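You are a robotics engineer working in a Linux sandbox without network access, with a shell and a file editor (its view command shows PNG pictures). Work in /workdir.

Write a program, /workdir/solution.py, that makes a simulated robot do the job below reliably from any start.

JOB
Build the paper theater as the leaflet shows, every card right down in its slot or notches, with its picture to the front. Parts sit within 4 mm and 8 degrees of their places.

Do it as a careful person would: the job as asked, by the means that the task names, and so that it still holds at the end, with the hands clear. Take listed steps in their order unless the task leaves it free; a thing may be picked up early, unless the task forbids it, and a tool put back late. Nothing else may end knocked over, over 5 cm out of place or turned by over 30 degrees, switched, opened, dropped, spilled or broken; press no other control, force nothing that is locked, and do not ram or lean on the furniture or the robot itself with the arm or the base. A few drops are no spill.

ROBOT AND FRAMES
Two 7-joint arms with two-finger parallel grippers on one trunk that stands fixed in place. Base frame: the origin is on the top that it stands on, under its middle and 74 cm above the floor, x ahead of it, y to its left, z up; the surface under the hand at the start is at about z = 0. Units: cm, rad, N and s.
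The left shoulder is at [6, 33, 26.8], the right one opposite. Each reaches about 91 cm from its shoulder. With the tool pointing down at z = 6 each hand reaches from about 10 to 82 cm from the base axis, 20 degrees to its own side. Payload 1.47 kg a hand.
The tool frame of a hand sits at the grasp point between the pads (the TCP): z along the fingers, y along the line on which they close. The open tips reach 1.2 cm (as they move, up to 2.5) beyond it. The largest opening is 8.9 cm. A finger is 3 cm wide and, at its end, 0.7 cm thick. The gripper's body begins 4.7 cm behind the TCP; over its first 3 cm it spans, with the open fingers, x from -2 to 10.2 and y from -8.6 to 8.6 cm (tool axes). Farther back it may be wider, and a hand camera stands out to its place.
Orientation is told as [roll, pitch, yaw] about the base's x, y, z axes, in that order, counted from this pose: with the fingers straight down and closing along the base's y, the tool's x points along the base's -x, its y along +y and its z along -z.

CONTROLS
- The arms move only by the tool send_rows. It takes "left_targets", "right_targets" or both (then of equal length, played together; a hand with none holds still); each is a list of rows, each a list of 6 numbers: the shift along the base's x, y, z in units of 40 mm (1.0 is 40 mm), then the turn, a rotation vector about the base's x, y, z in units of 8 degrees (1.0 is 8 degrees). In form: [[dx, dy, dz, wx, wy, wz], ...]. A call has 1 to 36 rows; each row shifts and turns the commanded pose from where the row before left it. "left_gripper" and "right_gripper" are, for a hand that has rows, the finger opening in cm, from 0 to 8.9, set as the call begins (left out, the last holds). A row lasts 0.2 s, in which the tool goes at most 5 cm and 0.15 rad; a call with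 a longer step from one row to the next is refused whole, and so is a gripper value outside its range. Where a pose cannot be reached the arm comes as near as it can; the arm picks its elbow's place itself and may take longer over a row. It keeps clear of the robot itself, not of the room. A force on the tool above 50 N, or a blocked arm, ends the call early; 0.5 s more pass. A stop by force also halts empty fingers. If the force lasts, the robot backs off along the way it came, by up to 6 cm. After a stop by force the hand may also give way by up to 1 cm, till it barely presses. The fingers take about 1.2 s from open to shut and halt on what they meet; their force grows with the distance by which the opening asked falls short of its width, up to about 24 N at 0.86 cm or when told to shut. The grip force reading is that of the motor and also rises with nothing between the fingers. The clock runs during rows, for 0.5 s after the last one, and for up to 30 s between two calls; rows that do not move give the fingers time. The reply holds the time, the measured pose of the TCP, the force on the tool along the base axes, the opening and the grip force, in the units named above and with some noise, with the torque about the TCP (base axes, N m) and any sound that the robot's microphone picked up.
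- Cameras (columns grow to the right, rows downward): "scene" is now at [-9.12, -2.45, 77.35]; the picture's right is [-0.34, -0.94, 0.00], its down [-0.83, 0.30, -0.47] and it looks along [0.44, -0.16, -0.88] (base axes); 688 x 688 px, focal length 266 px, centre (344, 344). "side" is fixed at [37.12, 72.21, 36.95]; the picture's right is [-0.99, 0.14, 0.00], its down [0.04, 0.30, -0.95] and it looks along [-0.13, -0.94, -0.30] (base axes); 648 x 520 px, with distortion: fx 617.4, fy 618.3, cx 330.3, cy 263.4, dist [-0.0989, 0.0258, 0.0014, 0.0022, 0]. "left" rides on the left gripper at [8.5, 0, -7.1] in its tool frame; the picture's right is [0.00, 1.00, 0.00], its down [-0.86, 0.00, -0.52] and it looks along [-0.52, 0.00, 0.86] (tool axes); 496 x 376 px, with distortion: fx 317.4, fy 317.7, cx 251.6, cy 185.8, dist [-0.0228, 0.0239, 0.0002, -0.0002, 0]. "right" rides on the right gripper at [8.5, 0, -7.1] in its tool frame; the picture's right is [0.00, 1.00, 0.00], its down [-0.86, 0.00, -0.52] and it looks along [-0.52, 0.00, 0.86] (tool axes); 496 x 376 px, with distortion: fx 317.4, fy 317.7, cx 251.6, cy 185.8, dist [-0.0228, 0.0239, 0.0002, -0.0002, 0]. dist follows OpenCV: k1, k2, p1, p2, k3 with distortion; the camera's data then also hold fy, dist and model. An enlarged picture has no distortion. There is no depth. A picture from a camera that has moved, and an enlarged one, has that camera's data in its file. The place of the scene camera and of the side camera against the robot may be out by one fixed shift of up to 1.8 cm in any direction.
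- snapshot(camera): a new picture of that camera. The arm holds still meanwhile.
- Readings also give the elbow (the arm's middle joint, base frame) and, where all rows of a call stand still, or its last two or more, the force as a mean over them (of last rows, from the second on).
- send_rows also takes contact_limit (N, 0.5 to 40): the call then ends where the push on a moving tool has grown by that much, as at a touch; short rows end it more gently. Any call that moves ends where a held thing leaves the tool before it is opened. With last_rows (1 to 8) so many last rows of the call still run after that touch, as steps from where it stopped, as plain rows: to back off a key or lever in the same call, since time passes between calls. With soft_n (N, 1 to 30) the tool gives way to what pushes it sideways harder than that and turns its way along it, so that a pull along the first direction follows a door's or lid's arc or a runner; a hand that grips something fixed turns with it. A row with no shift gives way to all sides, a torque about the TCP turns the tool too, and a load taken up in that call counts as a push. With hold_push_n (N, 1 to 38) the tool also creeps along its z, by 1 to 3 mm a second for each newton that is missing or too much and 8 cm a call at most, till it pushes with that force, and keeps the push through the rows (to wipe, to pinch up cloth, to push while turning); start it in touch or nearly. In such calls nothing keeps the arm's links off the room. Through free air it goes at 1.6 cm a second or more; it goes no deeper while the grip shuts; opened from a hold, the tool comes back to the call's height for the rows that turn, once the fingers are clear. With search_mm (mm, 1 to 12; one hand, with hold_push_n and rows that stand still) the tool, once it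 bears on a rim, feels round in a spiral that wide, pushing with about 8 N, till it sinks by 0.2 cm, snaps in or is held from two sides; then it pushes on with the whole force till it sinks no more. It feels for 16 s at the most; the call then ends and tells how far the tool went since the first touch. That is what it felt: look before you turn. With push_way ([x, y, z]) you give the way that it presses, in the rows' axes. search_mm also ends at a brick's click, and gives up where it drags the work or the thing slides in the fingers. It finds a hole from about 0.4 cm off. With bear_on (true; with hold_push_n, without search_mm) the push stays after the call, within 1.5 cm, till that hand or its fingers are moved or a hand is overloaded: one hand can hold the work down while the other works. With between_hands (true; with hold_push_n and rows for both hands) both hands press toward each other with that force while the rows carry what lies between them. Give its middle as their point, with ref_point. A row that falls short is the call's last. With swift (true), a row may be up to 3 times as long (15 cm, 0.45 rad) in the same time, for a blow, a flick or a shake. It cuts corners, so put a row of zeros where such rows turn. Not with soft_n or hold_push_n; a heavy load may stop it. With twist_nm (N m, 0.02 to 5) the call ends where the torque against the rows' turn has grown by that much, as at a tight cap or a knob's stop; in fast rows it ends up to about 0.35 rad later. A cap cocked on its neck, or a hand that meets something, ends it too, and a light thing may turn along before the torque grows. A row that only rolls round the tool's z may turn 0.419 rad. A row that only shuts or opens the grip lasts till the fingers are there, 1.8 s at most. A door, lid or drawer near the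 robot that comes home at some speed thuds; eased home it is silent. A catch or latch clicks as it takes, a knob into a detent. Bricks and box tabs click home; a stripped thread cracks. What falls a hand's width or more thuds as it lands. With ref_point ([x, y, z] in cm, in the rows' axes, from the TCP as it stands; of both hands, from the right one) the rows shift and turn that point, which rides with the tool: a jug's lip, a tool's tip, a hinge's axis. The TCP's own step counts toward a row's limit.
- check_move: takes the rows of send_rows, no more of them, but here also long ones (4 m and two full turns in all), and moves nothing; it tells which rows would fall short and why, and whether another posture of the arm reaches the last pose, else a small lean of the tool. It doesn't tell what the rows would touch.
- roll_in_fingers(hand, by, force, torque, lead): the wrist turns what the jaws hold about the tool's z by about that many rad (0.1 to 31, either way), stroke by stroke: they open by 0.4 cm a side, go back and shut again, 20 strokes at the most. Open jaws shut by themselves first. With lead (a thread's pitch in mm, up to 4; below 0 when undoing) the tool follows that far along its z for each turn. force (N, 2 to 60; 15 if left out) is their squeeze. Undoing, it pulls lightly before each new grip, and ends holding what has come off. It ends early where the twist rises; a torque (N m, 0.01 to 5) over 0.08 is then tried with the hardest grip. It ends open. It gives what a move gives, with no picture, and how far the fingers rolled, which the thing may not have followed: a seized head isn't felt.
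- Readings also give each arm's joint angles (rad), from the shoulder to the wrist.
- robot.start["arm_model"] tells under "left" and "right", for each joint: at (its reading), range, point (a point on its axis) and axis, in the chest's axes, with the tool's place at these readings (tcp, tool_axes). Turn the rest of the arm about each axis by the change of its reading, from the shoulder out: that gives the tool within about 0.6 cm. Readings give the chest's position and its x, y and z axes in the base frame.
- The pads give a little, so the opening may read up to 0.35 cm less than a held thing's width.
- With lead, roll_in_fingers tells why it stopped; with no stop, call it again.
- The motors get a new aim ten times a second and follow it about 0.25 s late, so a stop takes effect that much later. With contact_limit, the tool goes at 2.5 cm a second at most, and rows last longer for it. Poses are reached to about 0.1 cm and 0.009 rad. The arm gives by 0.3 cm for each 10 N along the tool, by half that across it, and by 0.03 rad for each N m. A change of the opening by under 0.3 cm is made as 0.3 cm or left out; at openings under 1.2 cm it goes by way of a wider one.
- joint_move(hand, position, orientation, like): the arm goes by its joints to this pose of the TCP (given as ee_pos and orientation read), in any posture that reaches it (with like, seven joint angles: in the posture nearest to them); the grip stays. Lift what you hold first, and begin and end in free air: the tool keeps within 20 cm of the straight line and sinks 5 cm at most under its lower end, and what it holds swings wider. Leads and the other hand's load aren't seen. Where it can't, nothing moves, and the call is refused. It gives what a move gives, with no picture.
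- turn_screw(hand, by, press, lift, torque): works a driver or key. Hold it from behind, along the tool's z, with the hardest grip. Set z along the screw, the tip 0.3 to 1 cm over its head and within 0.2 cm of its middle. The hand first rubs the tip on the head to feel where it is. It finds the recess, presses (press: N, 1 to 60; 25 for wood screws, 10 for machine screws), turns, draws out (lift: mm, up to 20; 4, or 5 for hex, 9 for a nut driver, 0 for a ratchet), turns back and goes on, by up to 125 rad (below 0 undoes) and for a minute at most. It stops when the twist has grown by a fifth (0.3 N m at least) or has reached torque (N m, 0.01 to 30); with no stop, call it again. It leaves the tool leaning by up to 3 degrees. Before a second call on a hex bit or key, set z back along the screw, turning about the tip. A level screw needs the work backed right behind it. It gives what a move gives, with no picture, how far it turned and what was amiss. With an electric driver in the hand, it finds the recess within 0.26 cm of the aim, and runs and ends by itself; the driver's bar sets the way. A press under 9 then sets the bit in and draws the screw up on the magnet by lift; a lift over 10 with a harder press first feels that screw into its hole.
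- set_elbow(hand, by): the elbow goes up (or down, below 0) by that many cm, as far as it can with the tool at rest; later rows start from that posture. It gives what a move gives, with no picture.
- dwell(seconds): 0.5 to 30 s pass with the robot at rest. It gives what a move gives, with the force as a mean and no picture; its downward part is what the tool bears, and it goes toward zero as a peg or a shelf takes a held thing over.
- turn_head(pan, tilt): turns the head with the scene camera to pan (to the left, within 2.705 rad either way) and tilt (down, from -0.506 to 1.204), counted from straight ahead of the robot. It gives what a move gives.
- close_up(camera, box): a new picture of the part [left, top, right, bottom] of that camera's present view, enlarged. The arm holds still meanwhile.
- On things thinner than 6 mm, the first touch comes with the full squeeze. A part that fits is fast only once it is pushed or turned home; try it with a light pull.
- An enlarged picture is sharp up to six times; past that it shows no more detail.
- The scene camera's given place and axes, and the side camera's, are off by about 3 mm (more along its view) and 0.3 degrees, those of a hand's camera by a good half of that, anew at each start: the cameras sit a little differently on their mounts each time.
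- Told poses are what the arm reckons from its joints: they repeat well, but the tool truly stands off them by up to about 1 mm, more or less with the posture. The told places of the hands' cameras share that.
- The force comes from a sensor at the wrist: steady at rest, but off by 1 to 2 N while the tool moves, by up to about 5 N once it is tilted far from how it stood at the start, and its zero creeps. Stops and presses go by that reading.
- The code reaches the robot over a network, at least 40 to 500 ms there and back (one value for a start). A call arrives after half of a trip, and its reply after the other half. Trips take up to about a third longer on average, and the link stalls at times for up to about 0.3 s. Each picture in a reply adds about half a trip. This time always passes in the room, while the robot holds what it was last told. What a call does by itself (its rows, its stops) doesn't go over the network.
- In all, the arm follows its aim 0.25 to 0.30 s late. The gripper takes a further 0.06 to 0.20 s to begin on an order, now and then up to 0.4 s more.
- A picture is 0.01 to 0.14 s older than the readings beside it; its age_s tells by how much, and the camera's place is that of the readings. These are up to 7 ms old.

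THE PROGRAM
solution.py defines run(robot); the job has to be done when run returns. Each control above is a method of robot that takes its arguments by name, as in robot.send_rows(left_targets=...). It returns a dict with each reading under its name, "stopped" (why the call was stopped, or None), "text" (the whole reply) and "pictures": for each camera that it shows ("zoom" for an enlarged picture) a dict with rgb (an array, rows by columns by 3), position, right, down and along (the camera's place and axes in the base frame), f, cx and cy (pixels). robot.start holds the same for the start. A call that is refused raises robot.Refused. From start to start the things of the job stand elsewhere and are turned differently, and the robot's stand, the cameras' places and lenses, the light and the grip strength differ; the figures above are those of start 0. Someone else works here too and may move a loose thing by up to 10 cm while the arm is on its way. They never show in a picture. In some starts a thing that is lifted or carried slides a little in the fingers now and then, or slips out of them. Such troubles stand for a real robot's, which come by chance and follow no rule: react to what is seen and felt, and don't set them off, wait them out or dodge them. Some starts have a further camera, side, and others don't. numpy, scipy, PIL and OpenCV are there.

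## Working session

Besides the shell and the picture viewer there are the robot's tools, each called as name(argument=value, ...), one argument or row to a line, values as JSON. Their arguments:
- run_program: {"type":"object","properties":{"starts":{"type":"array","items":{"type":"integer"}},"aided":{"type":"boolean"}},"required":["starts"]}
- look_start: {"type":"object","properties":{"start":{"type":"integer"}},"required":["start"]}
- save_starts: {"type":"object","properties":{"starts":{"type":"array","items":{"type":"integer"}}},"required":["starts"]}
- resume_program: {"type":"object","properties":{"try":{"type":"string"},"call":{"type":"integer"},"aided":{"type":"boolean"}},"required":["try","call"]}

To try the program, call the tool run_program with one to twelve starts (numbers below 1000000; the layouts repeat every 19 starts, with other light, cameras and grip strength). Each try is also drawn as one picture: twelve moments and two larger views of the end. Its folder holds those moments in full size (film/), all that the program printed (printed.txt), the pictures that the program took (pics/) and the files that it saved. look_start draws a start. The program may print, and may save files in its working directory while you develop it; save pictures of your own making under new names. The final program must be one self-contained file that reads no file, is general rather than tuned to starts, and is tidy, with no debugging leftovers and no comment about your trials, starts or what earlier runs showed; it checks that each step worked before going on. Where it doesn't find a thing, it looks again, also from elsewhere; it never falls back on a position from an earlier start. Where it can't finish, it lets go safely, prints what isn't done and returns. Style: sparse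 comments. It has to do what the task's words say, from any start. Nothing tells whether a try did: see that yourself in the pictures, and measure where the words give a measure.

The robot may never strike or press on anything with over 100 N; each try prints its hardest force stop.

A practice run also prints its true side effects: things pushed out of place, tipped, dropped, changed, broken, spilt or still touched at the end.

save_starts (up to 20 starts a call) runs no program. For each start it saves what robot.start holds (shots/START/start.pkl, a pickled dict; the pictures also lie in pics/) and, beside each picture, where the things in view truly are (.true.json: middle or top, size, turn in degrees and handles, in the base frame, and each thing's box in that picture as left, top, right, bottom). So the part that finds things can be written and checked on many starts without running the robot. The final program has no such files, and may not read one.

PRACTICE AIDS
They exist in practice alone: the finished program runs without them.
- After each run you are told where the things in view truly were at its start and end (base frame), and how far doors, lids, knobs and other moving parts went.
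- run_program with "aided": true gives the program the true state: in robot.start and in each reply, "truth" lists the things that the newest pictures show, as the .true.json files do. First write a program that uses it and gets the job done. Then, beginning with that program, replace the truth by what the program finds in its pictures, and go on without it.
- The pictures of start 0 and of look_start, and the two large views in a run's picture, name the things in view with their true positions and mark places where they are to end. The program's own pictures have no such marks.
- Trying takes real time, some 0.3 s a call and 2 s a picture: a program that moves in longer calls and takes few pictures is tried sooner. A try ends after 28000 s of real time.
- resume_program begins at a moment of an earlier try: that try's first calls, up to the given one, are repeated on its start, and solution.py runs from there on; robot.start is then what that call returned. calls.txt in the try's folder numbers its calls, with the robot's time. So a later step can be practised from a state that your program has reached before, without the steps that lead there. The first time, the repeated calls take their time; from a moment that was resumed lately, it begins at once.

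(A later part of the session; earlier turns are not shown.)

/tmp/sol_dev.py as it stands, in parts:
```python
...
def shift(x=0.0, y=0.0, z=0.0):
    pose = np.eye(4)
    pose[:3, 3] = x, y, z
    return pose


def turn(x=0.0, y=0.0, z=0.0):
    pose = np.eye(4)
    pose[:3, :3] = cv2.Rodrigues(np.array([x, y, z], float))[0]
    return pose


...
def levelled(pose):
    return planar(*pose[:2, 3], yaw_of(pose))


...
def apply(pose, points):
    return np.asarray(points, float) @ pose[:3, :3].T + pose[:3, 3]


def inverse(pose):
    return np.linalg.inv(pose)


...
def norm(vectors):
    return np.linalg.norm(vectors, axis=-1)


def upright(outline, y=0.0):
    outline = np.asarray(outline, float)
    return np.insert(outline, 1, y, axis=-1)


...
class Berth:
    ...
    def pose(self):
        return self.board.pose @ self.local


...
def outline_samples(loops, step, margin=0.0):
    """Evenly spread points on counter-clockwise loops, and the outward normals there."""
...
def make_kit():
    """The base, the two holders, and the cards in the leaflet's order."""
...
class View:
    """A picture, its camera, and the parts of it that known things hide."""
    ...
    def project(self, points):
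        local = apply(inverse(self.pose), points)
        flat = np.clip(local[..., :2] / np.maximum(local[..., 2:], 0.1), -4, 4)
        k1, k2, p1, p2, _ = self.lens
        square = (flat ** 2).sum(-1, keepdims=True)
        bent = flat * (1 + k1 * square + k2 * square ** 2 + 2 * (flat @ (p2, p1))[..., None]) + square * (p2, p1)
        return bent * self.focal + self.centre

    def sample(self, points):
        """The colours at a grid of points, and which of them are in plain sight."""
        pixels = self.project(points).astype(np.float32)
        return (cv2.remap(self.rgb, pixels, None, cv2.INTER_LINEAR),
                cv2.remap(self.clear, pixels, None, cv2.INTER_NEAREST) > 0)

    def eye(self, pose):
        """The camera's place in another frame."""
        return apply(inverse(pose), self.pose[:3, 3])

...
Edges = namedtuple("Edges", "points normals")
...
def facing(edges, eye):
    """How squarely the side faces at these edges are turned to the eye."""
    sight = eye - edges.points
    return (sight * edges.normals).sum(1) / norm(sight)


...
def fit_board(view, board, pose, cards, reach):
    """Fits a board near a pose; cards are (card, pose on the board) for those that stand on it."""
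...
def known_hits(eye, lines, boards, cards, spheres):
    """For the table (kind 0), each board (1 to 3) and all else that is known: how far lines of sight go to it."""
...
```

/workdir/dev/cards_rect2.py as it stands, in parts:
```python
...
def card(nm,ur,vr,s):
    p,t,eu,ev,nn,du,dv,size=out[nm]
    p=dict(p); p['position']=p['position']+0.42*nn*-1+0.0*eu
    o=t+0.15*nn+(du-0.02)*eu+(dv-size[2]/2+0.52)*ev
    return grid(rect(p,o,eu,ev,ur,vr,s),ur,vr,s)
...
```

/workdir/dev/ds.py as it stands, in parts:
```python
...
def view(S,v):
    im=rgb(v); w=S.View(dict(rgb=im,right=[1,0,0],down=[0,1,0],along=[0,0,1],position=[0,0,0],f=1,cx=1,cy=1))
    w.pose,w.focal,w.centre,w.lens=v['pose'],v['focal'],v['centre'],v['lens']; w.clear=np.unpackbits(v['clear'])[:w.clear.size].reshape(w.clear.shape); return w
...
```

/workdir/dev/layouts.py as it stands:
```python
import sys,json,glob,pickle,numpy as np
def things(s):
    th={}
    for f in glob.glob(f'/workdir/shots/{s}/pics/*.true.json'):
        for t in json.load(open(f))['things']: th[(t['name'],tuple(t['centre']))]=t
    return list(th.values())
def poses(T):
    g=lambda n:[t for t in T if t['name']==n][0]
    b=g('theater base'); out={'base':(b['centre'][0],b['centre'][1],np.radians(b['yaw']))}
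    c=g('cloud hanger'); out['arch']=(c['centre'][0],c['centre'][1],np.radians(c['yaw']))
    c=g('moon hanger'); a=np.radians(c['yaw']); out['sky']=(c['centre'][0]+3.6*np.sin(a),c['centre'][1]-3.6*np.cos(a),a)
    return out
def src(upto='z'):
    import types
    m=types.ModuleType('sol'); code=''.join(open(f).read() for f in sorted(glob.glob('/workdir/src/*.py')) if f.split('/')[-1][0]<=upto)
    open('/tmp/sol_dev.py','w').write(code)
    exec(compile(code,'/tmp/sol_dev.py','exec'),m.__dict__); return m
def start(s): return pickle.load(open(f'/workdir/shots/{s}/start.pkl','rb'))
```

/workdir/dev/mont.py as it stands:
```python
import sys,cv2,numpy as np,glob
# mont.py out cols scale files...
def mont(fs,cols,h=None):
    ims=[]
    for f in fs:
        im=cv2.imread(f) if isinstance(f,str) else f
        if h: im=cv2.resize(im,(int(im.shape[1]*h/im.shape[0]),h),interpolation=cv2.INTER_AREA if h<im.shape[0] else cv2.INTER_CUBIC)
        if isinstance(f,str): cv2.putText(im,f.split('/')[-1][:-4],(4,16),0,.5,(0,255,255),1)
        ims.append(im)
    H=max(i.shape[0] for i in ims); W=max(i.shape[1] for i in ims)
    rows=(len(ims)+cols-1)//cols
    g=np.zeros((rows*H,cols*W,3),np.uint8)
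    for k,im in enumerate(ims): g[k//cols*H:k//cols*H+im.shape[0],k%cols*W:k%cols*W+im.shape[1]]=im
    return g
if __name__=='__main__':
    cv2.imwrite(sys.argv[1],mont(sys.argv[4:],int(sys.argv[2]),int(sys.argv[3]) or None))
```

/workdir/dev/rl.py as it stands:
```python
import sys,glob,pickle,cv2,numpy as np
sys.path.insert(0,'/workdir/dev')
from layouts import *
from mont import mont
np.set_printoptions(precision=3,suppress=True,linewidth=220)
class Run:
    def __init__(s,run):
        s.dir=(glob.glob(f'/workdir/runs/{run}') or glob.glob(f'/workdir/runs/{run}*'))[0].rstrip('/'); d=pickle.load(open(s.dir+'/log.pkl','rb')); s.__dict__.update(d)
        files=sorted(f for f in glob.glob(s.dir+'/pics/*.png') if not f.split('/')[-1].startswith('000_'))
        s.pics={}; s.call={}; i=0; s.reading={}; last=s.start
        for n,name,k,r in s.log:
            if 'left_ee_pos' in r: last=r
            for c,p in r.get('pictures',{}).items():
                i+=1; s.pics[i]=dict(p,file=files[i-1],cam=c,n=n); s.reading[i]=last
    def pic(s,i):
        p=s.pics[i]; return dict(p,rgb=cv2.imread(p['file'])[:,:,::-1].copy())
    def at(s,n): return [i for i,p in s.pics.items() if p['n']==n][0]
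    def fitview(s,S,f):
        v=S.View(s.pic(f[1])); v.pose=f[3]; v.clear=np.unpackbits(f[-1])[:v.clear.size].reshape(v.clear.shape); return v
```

View /tmp/v.png

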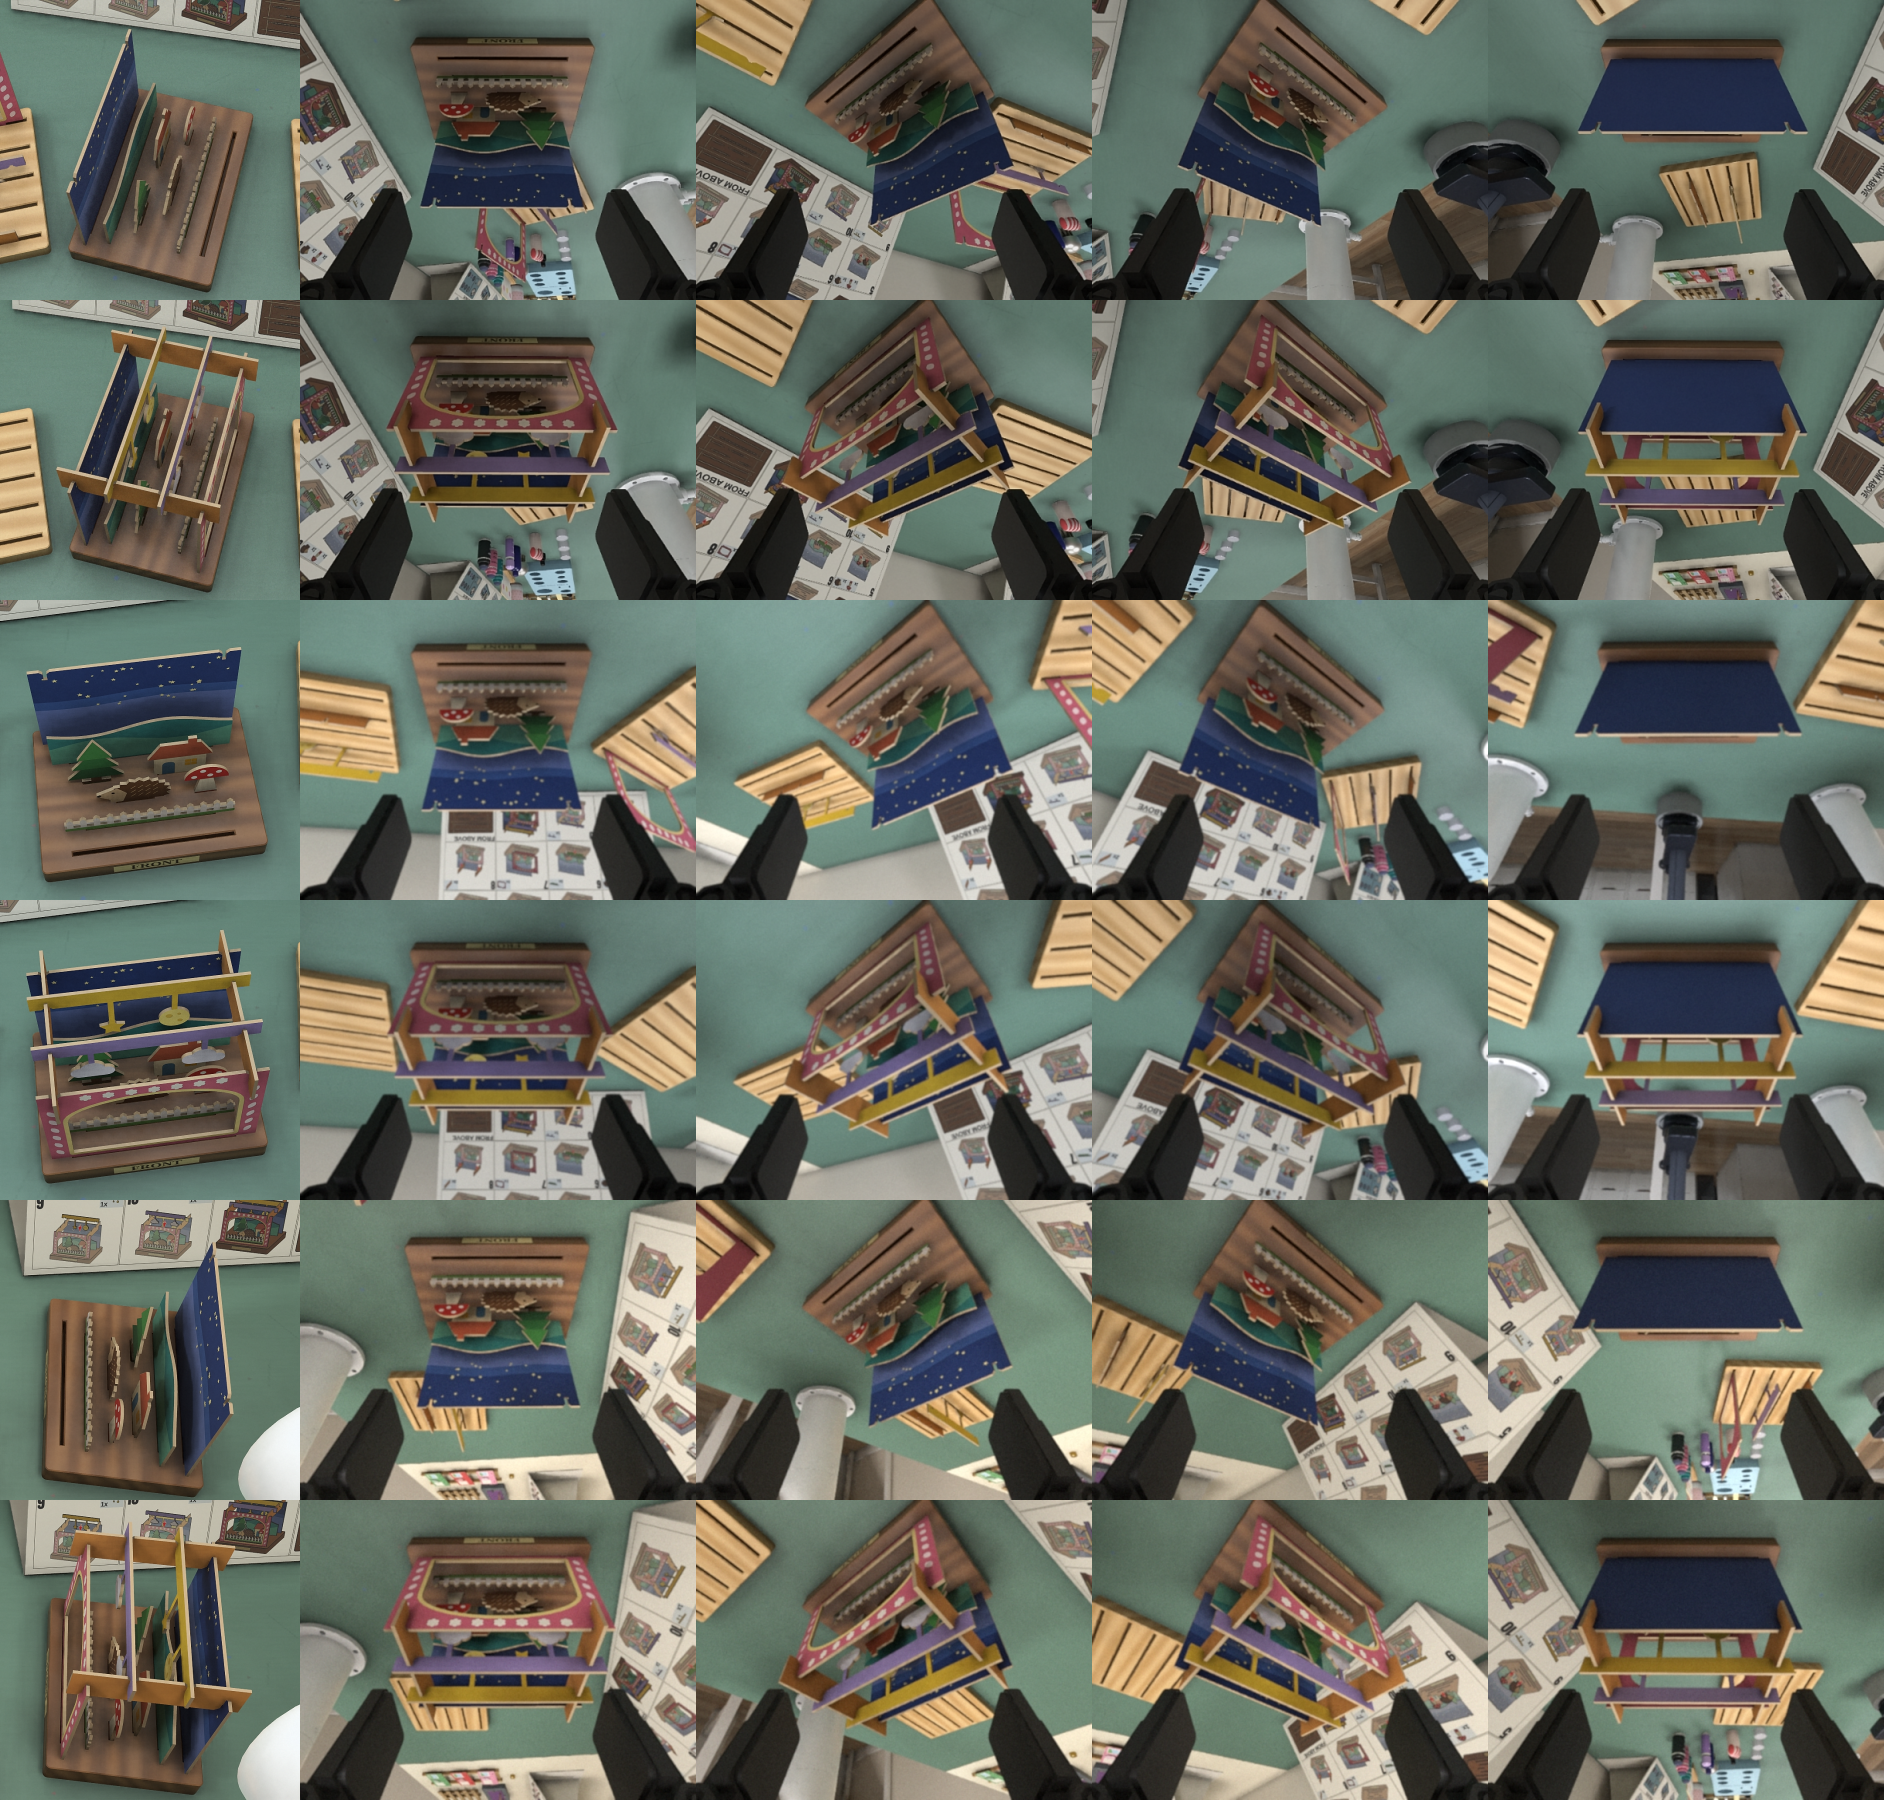

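```bash
cd /workdir; export OMP_NUM_THREADS=1 OPENBLAS_NUM_THREADS=1; grep -n "def view_station" -A16 src/b_arm.py; grep -n "def press_plan" -A26 src/b_arm.py; cat > dev/t_insp.py <<'E'
import sys; sys.path.insert(0,'dev')
from rl import *
S=src(); base,holders,cards=S.make_kit()
def rim_share(view, card, pose, others):
    outline, outward = S.outline_samples(card.loops[:1], 0.2, 0.05)
    rim = S.Edges(S.upright(outline), S.upright(outward))
    points = rim.points[(S.facing(rim, view.eye(pose)) > 0.4) & (outline[:, 1] > 0.55 * card.height)]
    sight = S.apply(pose, points) - view.pose[:3, 3]
    hits = [reach for _, reach in S.known_hits(view.pose[:3, 3], (sight / S.norm(sight)[:, None])[None], [], others, S.MAST_SPHERES)]
    points = points[np.min(hits, 0)[0] > S.norm(sight)]
    if len(points) < 8: return None
    colours, clear = view.sample(S.apply(pose, points[:, None] + np.arange(-12, 13)[:, None] * (0, 0.05, 0)))
    pale = np.log(colours @ S.PALE + 15)[clear.all(1)]
    if len(pale) < 8: return None
    ridge = pale[:, 6:-6] - np.maximum(pale[:, :-12], pale[:, 12:])
    ridge2 = pale[:, 6:-6] - (pale[:, :-12] if view.eye(pose)[1]>0 else pale[:, 12:])
    k=round((0.05+0.012*card.height)/0.05) if card.seats[0].is_slot else 4
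    return ((ridge > -0.02)&(ridge2>0.15)).mean(0)[6-k:7+k].max()
from collections import defaultdict
T=defaultdict(list)
for d in sorted(glob.glob('runs/034*')):
    R=Run(d.split('/')[-1])
    for f in R.fits:
        if f[0]!='insp' or f[3] in (270,'head'): continue
        v=S.View(R.pic(f[1])); v.pose=f[4]; v.clear=np.unpackbits(f[-1])[:v.clear.size].reshape(v.clear.shape)
        cs=cards[:7] if f[2]=='fence' else cards
        for c in cs: c.berth=c.seats[0]
        fit=S.fit_board(v,base,f[5],[(c,c.berth.local) for c in cs],0); base.pose=S.levelled(fit.pose); T['base',f[2],f[3]].append([fit.quality,S.norm((fit.pose-f[5])[:2,3])])
        for c in cs:
            P=[np.eye(4),S.shift(z=-0.6),S.shift(z=-1.1)]+[S.inverse(S.shift(s*c.half_foot)@S.turn(y=s*min(0.25,0.55/c.half_foot))@S.shift(-s*c.half_foot)) for s in (1,-1)]
            T[c.name,f[2],f[3]].append([rim_share(v,c,c.berth.pose@p,[o for o in cs if o is not c]) for p in P])
for when in ('fence','cloud hanger'):
    for n in ['base']+[c.name for c in cards]:
        out=''
        for b in (90,50,130):
            if (n,when,b) not in T: continue
            a=np.array(T[n,when,b],float)
            if n=='base': out+=' q%.2f d%.2f |'%(a[:,0].min(),a[:,1].max()); continue
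            if np.isnan(a[:,0]).all(): out+='  hidden                      |'; continue
            out+=' %.2f-%.2f '%(np.nanmin(a[:,0]),np.nanmax(a[:,0]))+' '.join('%.2f'%x for x in np.nanmedian(a[:,1:],0))+' |'
        if out: print('%-12s'%n,out)
E
python3 dev/t_insp.py 2>&1 | grep -v Warn
```

```text
264:    def view_station(self, hand, target, bearing):
265-        """A station from which a hand's camera looks at a point, slanting down along about this bearing."""
266-        best = Station(8, None, None)
267-        for cost, swerve, slant in ((0, 0, 15), (1, 25, 15), (1, -25, 15), (1.5, 0, 0), (3, 40, 10), (3, -40, 10)):
268-            pose = shift(*target) @ turn(z=bearing + deg(swerve)) @ turn(y=-deg(slant)) @ TOOL_DOWN @ shift(4.5, 0, -22.5)
269-            if cost < best.cost and pose[0, 3] > 6:
270-                station = self.station(hand, shift(z=short_of(pose[2, 3], CRUISE + 2)) @ pose, carried=knuckles(WIDE_OPEN))
271-                best = min(best, station._replace(cost=station.cost + cost), key=by_cost)
272-        return best
273-
274-    def card_gap(self, tool, opening, skip):
275-        """The gap of the gripper to the standing cards on its way down to a pose."""
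276-        points = np.vstack([apply(card.berth.pose, card.points) for card in self.cards if card.berth and card is not skip])
277-        points = points[norm(points[:, :2] - tool[:2, 3]) < 20]
278-        boxes = hand_boxes(opening)
279-        return min(box_distance(boxes, apply(inverse(shift(z=up) @ tool), points))
280-                   for up in (0, 1, 2.5, 5, 8)) - HALF_THICK
305:    def press_plan(self, card, joints):
306-        """The hand, the card's pose in its frame and the station for pressing on a card's highest point."""
307-        options = []
308-        for hand in HANDS:
309-            for yaw in np.radians([0, 90, 180, 270]):
310-                hold = inverse(shift(card.crown, 0, card.height) @ turn(z=yaw) @ TOOL_DOWN @ shift(z=-TIP))
311-                station = self.card_station(card, hand, hold, card.berth.pose, 0, 0.5)
312-                if station.cost < TOO_COSTLY:
313-                    options.append((station.cost + 0.3 * norm(station.posture - joints[hand]), hand, hold, station))
314-        if not options:
315-            raise Trouble("no hand reaches the card's top")
316-        return min(options, key=lambda option: option[0])[1:]
317-
318-    def plan(self, card, failed):
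319-        """The best way to take a card from its holder; ways like those that have failed count as worse."""
320-        places = [card.berth.pose[:3, 3], self.base.pose[:3, 3]]
321-        rests = [rest for rest in card.rests[::2] if rest.board is not card.berth.board]
322-        options = []
323-        for hand in HANDS:
324-            far = sum(short_of(55, norm(place - self.arms[hand].points[0])) for place in places)
325-            for grip in card.grips:
326-                for flip in (0, np.pi):
327-                    hold = holding(grip, flip)
328-                    doubt = sum(2 + 6 * np.allclose(plan.hold, hold) for plan in failed if plan.hand == hand)
329-                    camera_above = hold[0, 2] > -0.1
330-                    if camera_above:
331-                        options.append((0.03 * far + grip.cost + doubt, hand, hold))
  out+=' %.2f-%.2f '%(np.nanmin(a[:,0]),np.nanmax(a[:,0]))+' '.join('%.2f'%x for x in np.nanmedian(a[:,1:],0))+' |'
base          q0.71 d0.14 | q1.00 d0.17 | q1.00 d0.13 |
night sky     0.56-0.73 0.04 0.08 0.04 0.02 | 0.27-0.86 0.07 0.10 0.08 0.04 | 0.45-0.88 0.06 0.11 0.08 0.03 |
hill          1.00-1.00 0.00 0.06 0.14 0.14 | 0.96-1.00 0.00 0.06 0.12 0.19 | 0.93-1.00 0.04 0.08 0.23 0.10 |
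pine tree     0.77-0.91 0.05 0.14 0.14 nan | 0.77-0.86 0.09 0.14 0.06 0.09 | 0.77-0.82 0.77 0.14 0.09 0.00 |
cottage       1.00-1.00 0.00 0.00 0.12 0.10 | 0.88-0.97 0.41 0.03 0.20 0.09 | 0.97-1.00 0.00 0.00 0.15 0.18 |
hedgehog      0.78-0.92 0.06 0.17 0.29 0.19 | 0.77-0.89 0.00 0.11 0.39 0.24 | 0.87-0.97 0.13 0.13 0.42 0.22 |
toadstool     1.00-1.00 0.31 0.19 0.19 0.37 | 0.74-0.84 0.21 0.26 0.26 0.29 | 0.94-1.00 0.25 0.22 0.26 0.33 |
fence         0.10-0.32 0.12 0.01 0.13 0.14 | 0.07-0.38 0.13 0.04 0.18 0.16 | 0.10-0.33 0.16 0.04 0.14 0.17 |
base          q0.90 d0.07 | q0.91 d0.13 | q0.81 d0.07 |
night sky     0.46-0.68 nan nan nan nan | 0.28-0.89 nan nan 0.09 0.03 | 0.39-0.92 0.12 nan 0.03 0.07 |
hill          1.00-1.00 0.00 0.06 0.06 0.05 |  hidden                      |  hidden                      |
pine tree      hidden                      |  hidden                      | 0.68-0.89 0.81 0.14 0.10 0.05 |
cottage        hidden                      | 0.87-0.97 0.45 0.10 0.31 0.12 |  hidden                      |
hedgehog      0.75-0.90 0.03 0.17 0.28 0.19 |  hidden                      |  hidden                      |
toadstool      hidden                      |  hidden                      |  hidden                      |
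fence         0.09-0.35 0.12 0.01 0.13 0.14 | 0.10-0.31 0.12 0.07 0.20 0.18 | 0.06-0.27 0.15 0.10 0.14 0.19 |
stage arch    0.68-1.00 0.39 0.08 0.30 0.33 | 0.88-0.99 0.42 0.43 0.36 0.43 | 0.79-0.99 0.43 0.41 0.43 0.30 |
left rail     0.60-0.89 0.00 0.00 0.31 0.42 | 0.83-0.85 0.82 0.07 0.54 0.86 | 0.18-0.93 0.00 0.00 0.15 0.00 |
right rail    0.51-0.89 0.00 0.00 0.27 0.45 | 0.02-1.00 0.00 0.00 0.25 0.00 | 0.74-0.87 0.82 0.07 0.63 0.86 |
moon hanger   0.94-0.96 0.00 0.00 0.10 0.09 | 0.82-0.92 0.01 0.01 0.09 0.10 | 0.84-0.94 0.01 0.00 0.09 0.11 |
cloud hanger  0.94-0.97 0.00 0.00 0.15 0.17 | 0.74-0.96 0.00 0.02 0.18 0.20 | 0.82-0.96 0.00 0.01 0.20 0.20 |
```

```bash
cd /workdir; export OMP_NUM_THREADS=1 OPENBLAS_NUM_THREADS=1; python3 - <<'E'
s=open('dev/t_insp.py').read()
a=s.index("    ridge = "); b=s.index("from collections")
s=s[:a]+'''    ridge = pale[:, 6:-6] - np.minimum(pale[:, :-12], pale[:, 12:])
    k=round((0.05+0.012*card.height)/0.05) if card.seats[0].is_slot else 3
    return (ridge>TH).mean(0)[6-k:7+k].max()
TH=float(sys.argv[1])
'''+s[b:]
open('dev/t_insp.py','w').write(s)
E
python3 dev/t_insp.py 0.15 2>&1 | grep -v -e Warn -e out+; cat > /tmp/v.py <<'E'
import sys; sys.path.insert(0,'/workdir/dev')
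from rl import *
S=src(); base,holders,cards=S.make_kit(); ims=[]
for run in ('034_start1','034_start17'):
    R=Run(run); f=[f for f in R.fits if f[0]=='insp'][1]; v=S.View(R.pic(f[1])); v.pose=f[4]
    for c in cards: c.berth=c.seats[0]
    base.pose=S.levelled(S.fit_board(v,base,f[5],[(c,c.berth.local) for c in cards[:7]],0).pose); k=6
    im=cv2.resize(R.pic(f[1])['rgb'],None,fx=k,fy=k,interpolation=cv2.INTER_CUBIC)
    for c in cards[:7]:
        o,n=S.outline_samples(c.loops[:1],0.2,0.05); o=o[(n[:,1]>0.3)&(o[:,1]>2)]
        for q in v.project(S.apply(c.berth.pose,S.upright(o))): cv2.circle(im,tuple(np.round((q+.5)*k-.5).astype(int).tolist()),2,(255,0,255),-1)
    ims.append(im[70*k:190*k,120*k:380*k])
cv2.imwrite('/tmp/v.png',np.vstack(ims)[:,:,::-1])
E
python3 /tmp/v.py
```

```text
base          q0.71 d0.14 | q1.00 d0.17 | q1.00 d0.13 |
night sky     0.99-1.00 0.12 0.18 0.27 0.29 | 0.96-1.00 0.16 0.18 0.28 0.26 | 0.99-1.00 0.15 0.20 0.29 0.29 |
hill          1.00-1.00 0.02 0.14 0.61 0.26 | 1.00-1.00 0.11 0.17 0.72 0.37 | 1.00-1.00 0.18 0.12 0.65 0.25 |
pine tree     0.91-1.00 0.77 0.36 0.32 nan | 0.95-1.00 0.91 0.45 0.50 0.18 | 1.00-1.00 1.00 1.00 0.36 0.23 |
cottage       1.00-1.00 0.00 0.00 0.35 0.27 | 0.94-0.97 0.50 0.12 0.43 0.26 | 0.97-1.00 0.40 0.03 0.24 0.35 |
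hedgehog      0.94-1.00 0.28 0.33 0.60 0.46 | 0.94-1.00 0.43 0.31 0.67 0.59 | 0.93-1.00 0.60 0.37 0.77 0.50 |
toadstool     1.00-1.00 0.44 0.44 0.31 0.53 | 0.74-0.89 0.37 0.37 0.63 0.65 | 1.00-1.00 0.38 0.33 0.47 0.44 |
fence         0.65-0.97 0.15 1.00 0.56 0.63 | 0.67-0.97 0.52 0.69 0.70 0.57 | 0.74-0.97 0.68 0.55 0.65 0.70 |
base          q0.90 d0.07 | q0.91 d0.13 | q0.81 d0.07 |
night sky     1.00-1.00 nan nan nan nan | 1.00-1.00 nan nan 0.59 0.59 | 1.00-1.00 0.16 nan 0.63 0.58 |
hill          1.00-1.00 0.06 0.14 0.67 0.24 |  hidden                      |  hidden                      |
pine tree      hidden                      |  hidden                      | 1.00-1.00 1.00 1.00 0.33 0.19 |
cottage        hidden                      | 0.94-0.97 0.52 0.25 0.62 0.27 |  hidden                      |
hedgehog      0.95-1.00 0.25 0.28 0.57 0.44 |  hidden                      |  hidden                      |
toadstool      hidden                      |  hidden                      |  hidden                      |
fence         0.79-0.97 0.27 1.00 0.64 0.64 | 0.70-0.93 0.69 0.49 0.72 0.60 | 0.66-0.94 0.79 0.47 0.65 0.75 |
stage arch    1.00-1.00 0.45 0.41 0.41 0.41 | 0.99-1.00 0.51 0.49 0.47 0.58 | 0.99-1.00 0.48 0.47 0.56 0.42 |
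left rail     0.86-1.00 0.33 0.20 0.53 0.58 | 0.85-1.00 0.84 0.30 0.64 0.98 | 1.00-1.00 0.03 0.07 0.40 0.03 |
right rail    0.86-1.00 0.41 0.24 0.54 0.62 | 1.00-1.00 0.00 0.06 0.45 0.03 | 0.85-1.00 0.95 0.28 0.89 0.91 |
moon hanger   1.00-1.00 0.00 0.00 0.25 0.25 | 0.95-0.98 0.11 0.09 0.27 0.36 | 0.97-0.98 0.08 0.08 0.37 0.27 |
cloud hanger  1.00-1.00 0.01 0.03 0.27 0.27 | 0.97-1.00 0.07 0.06 0.33 0.36 | 0.97-1.00 0.06 0.06 0.33 0.33 |
```

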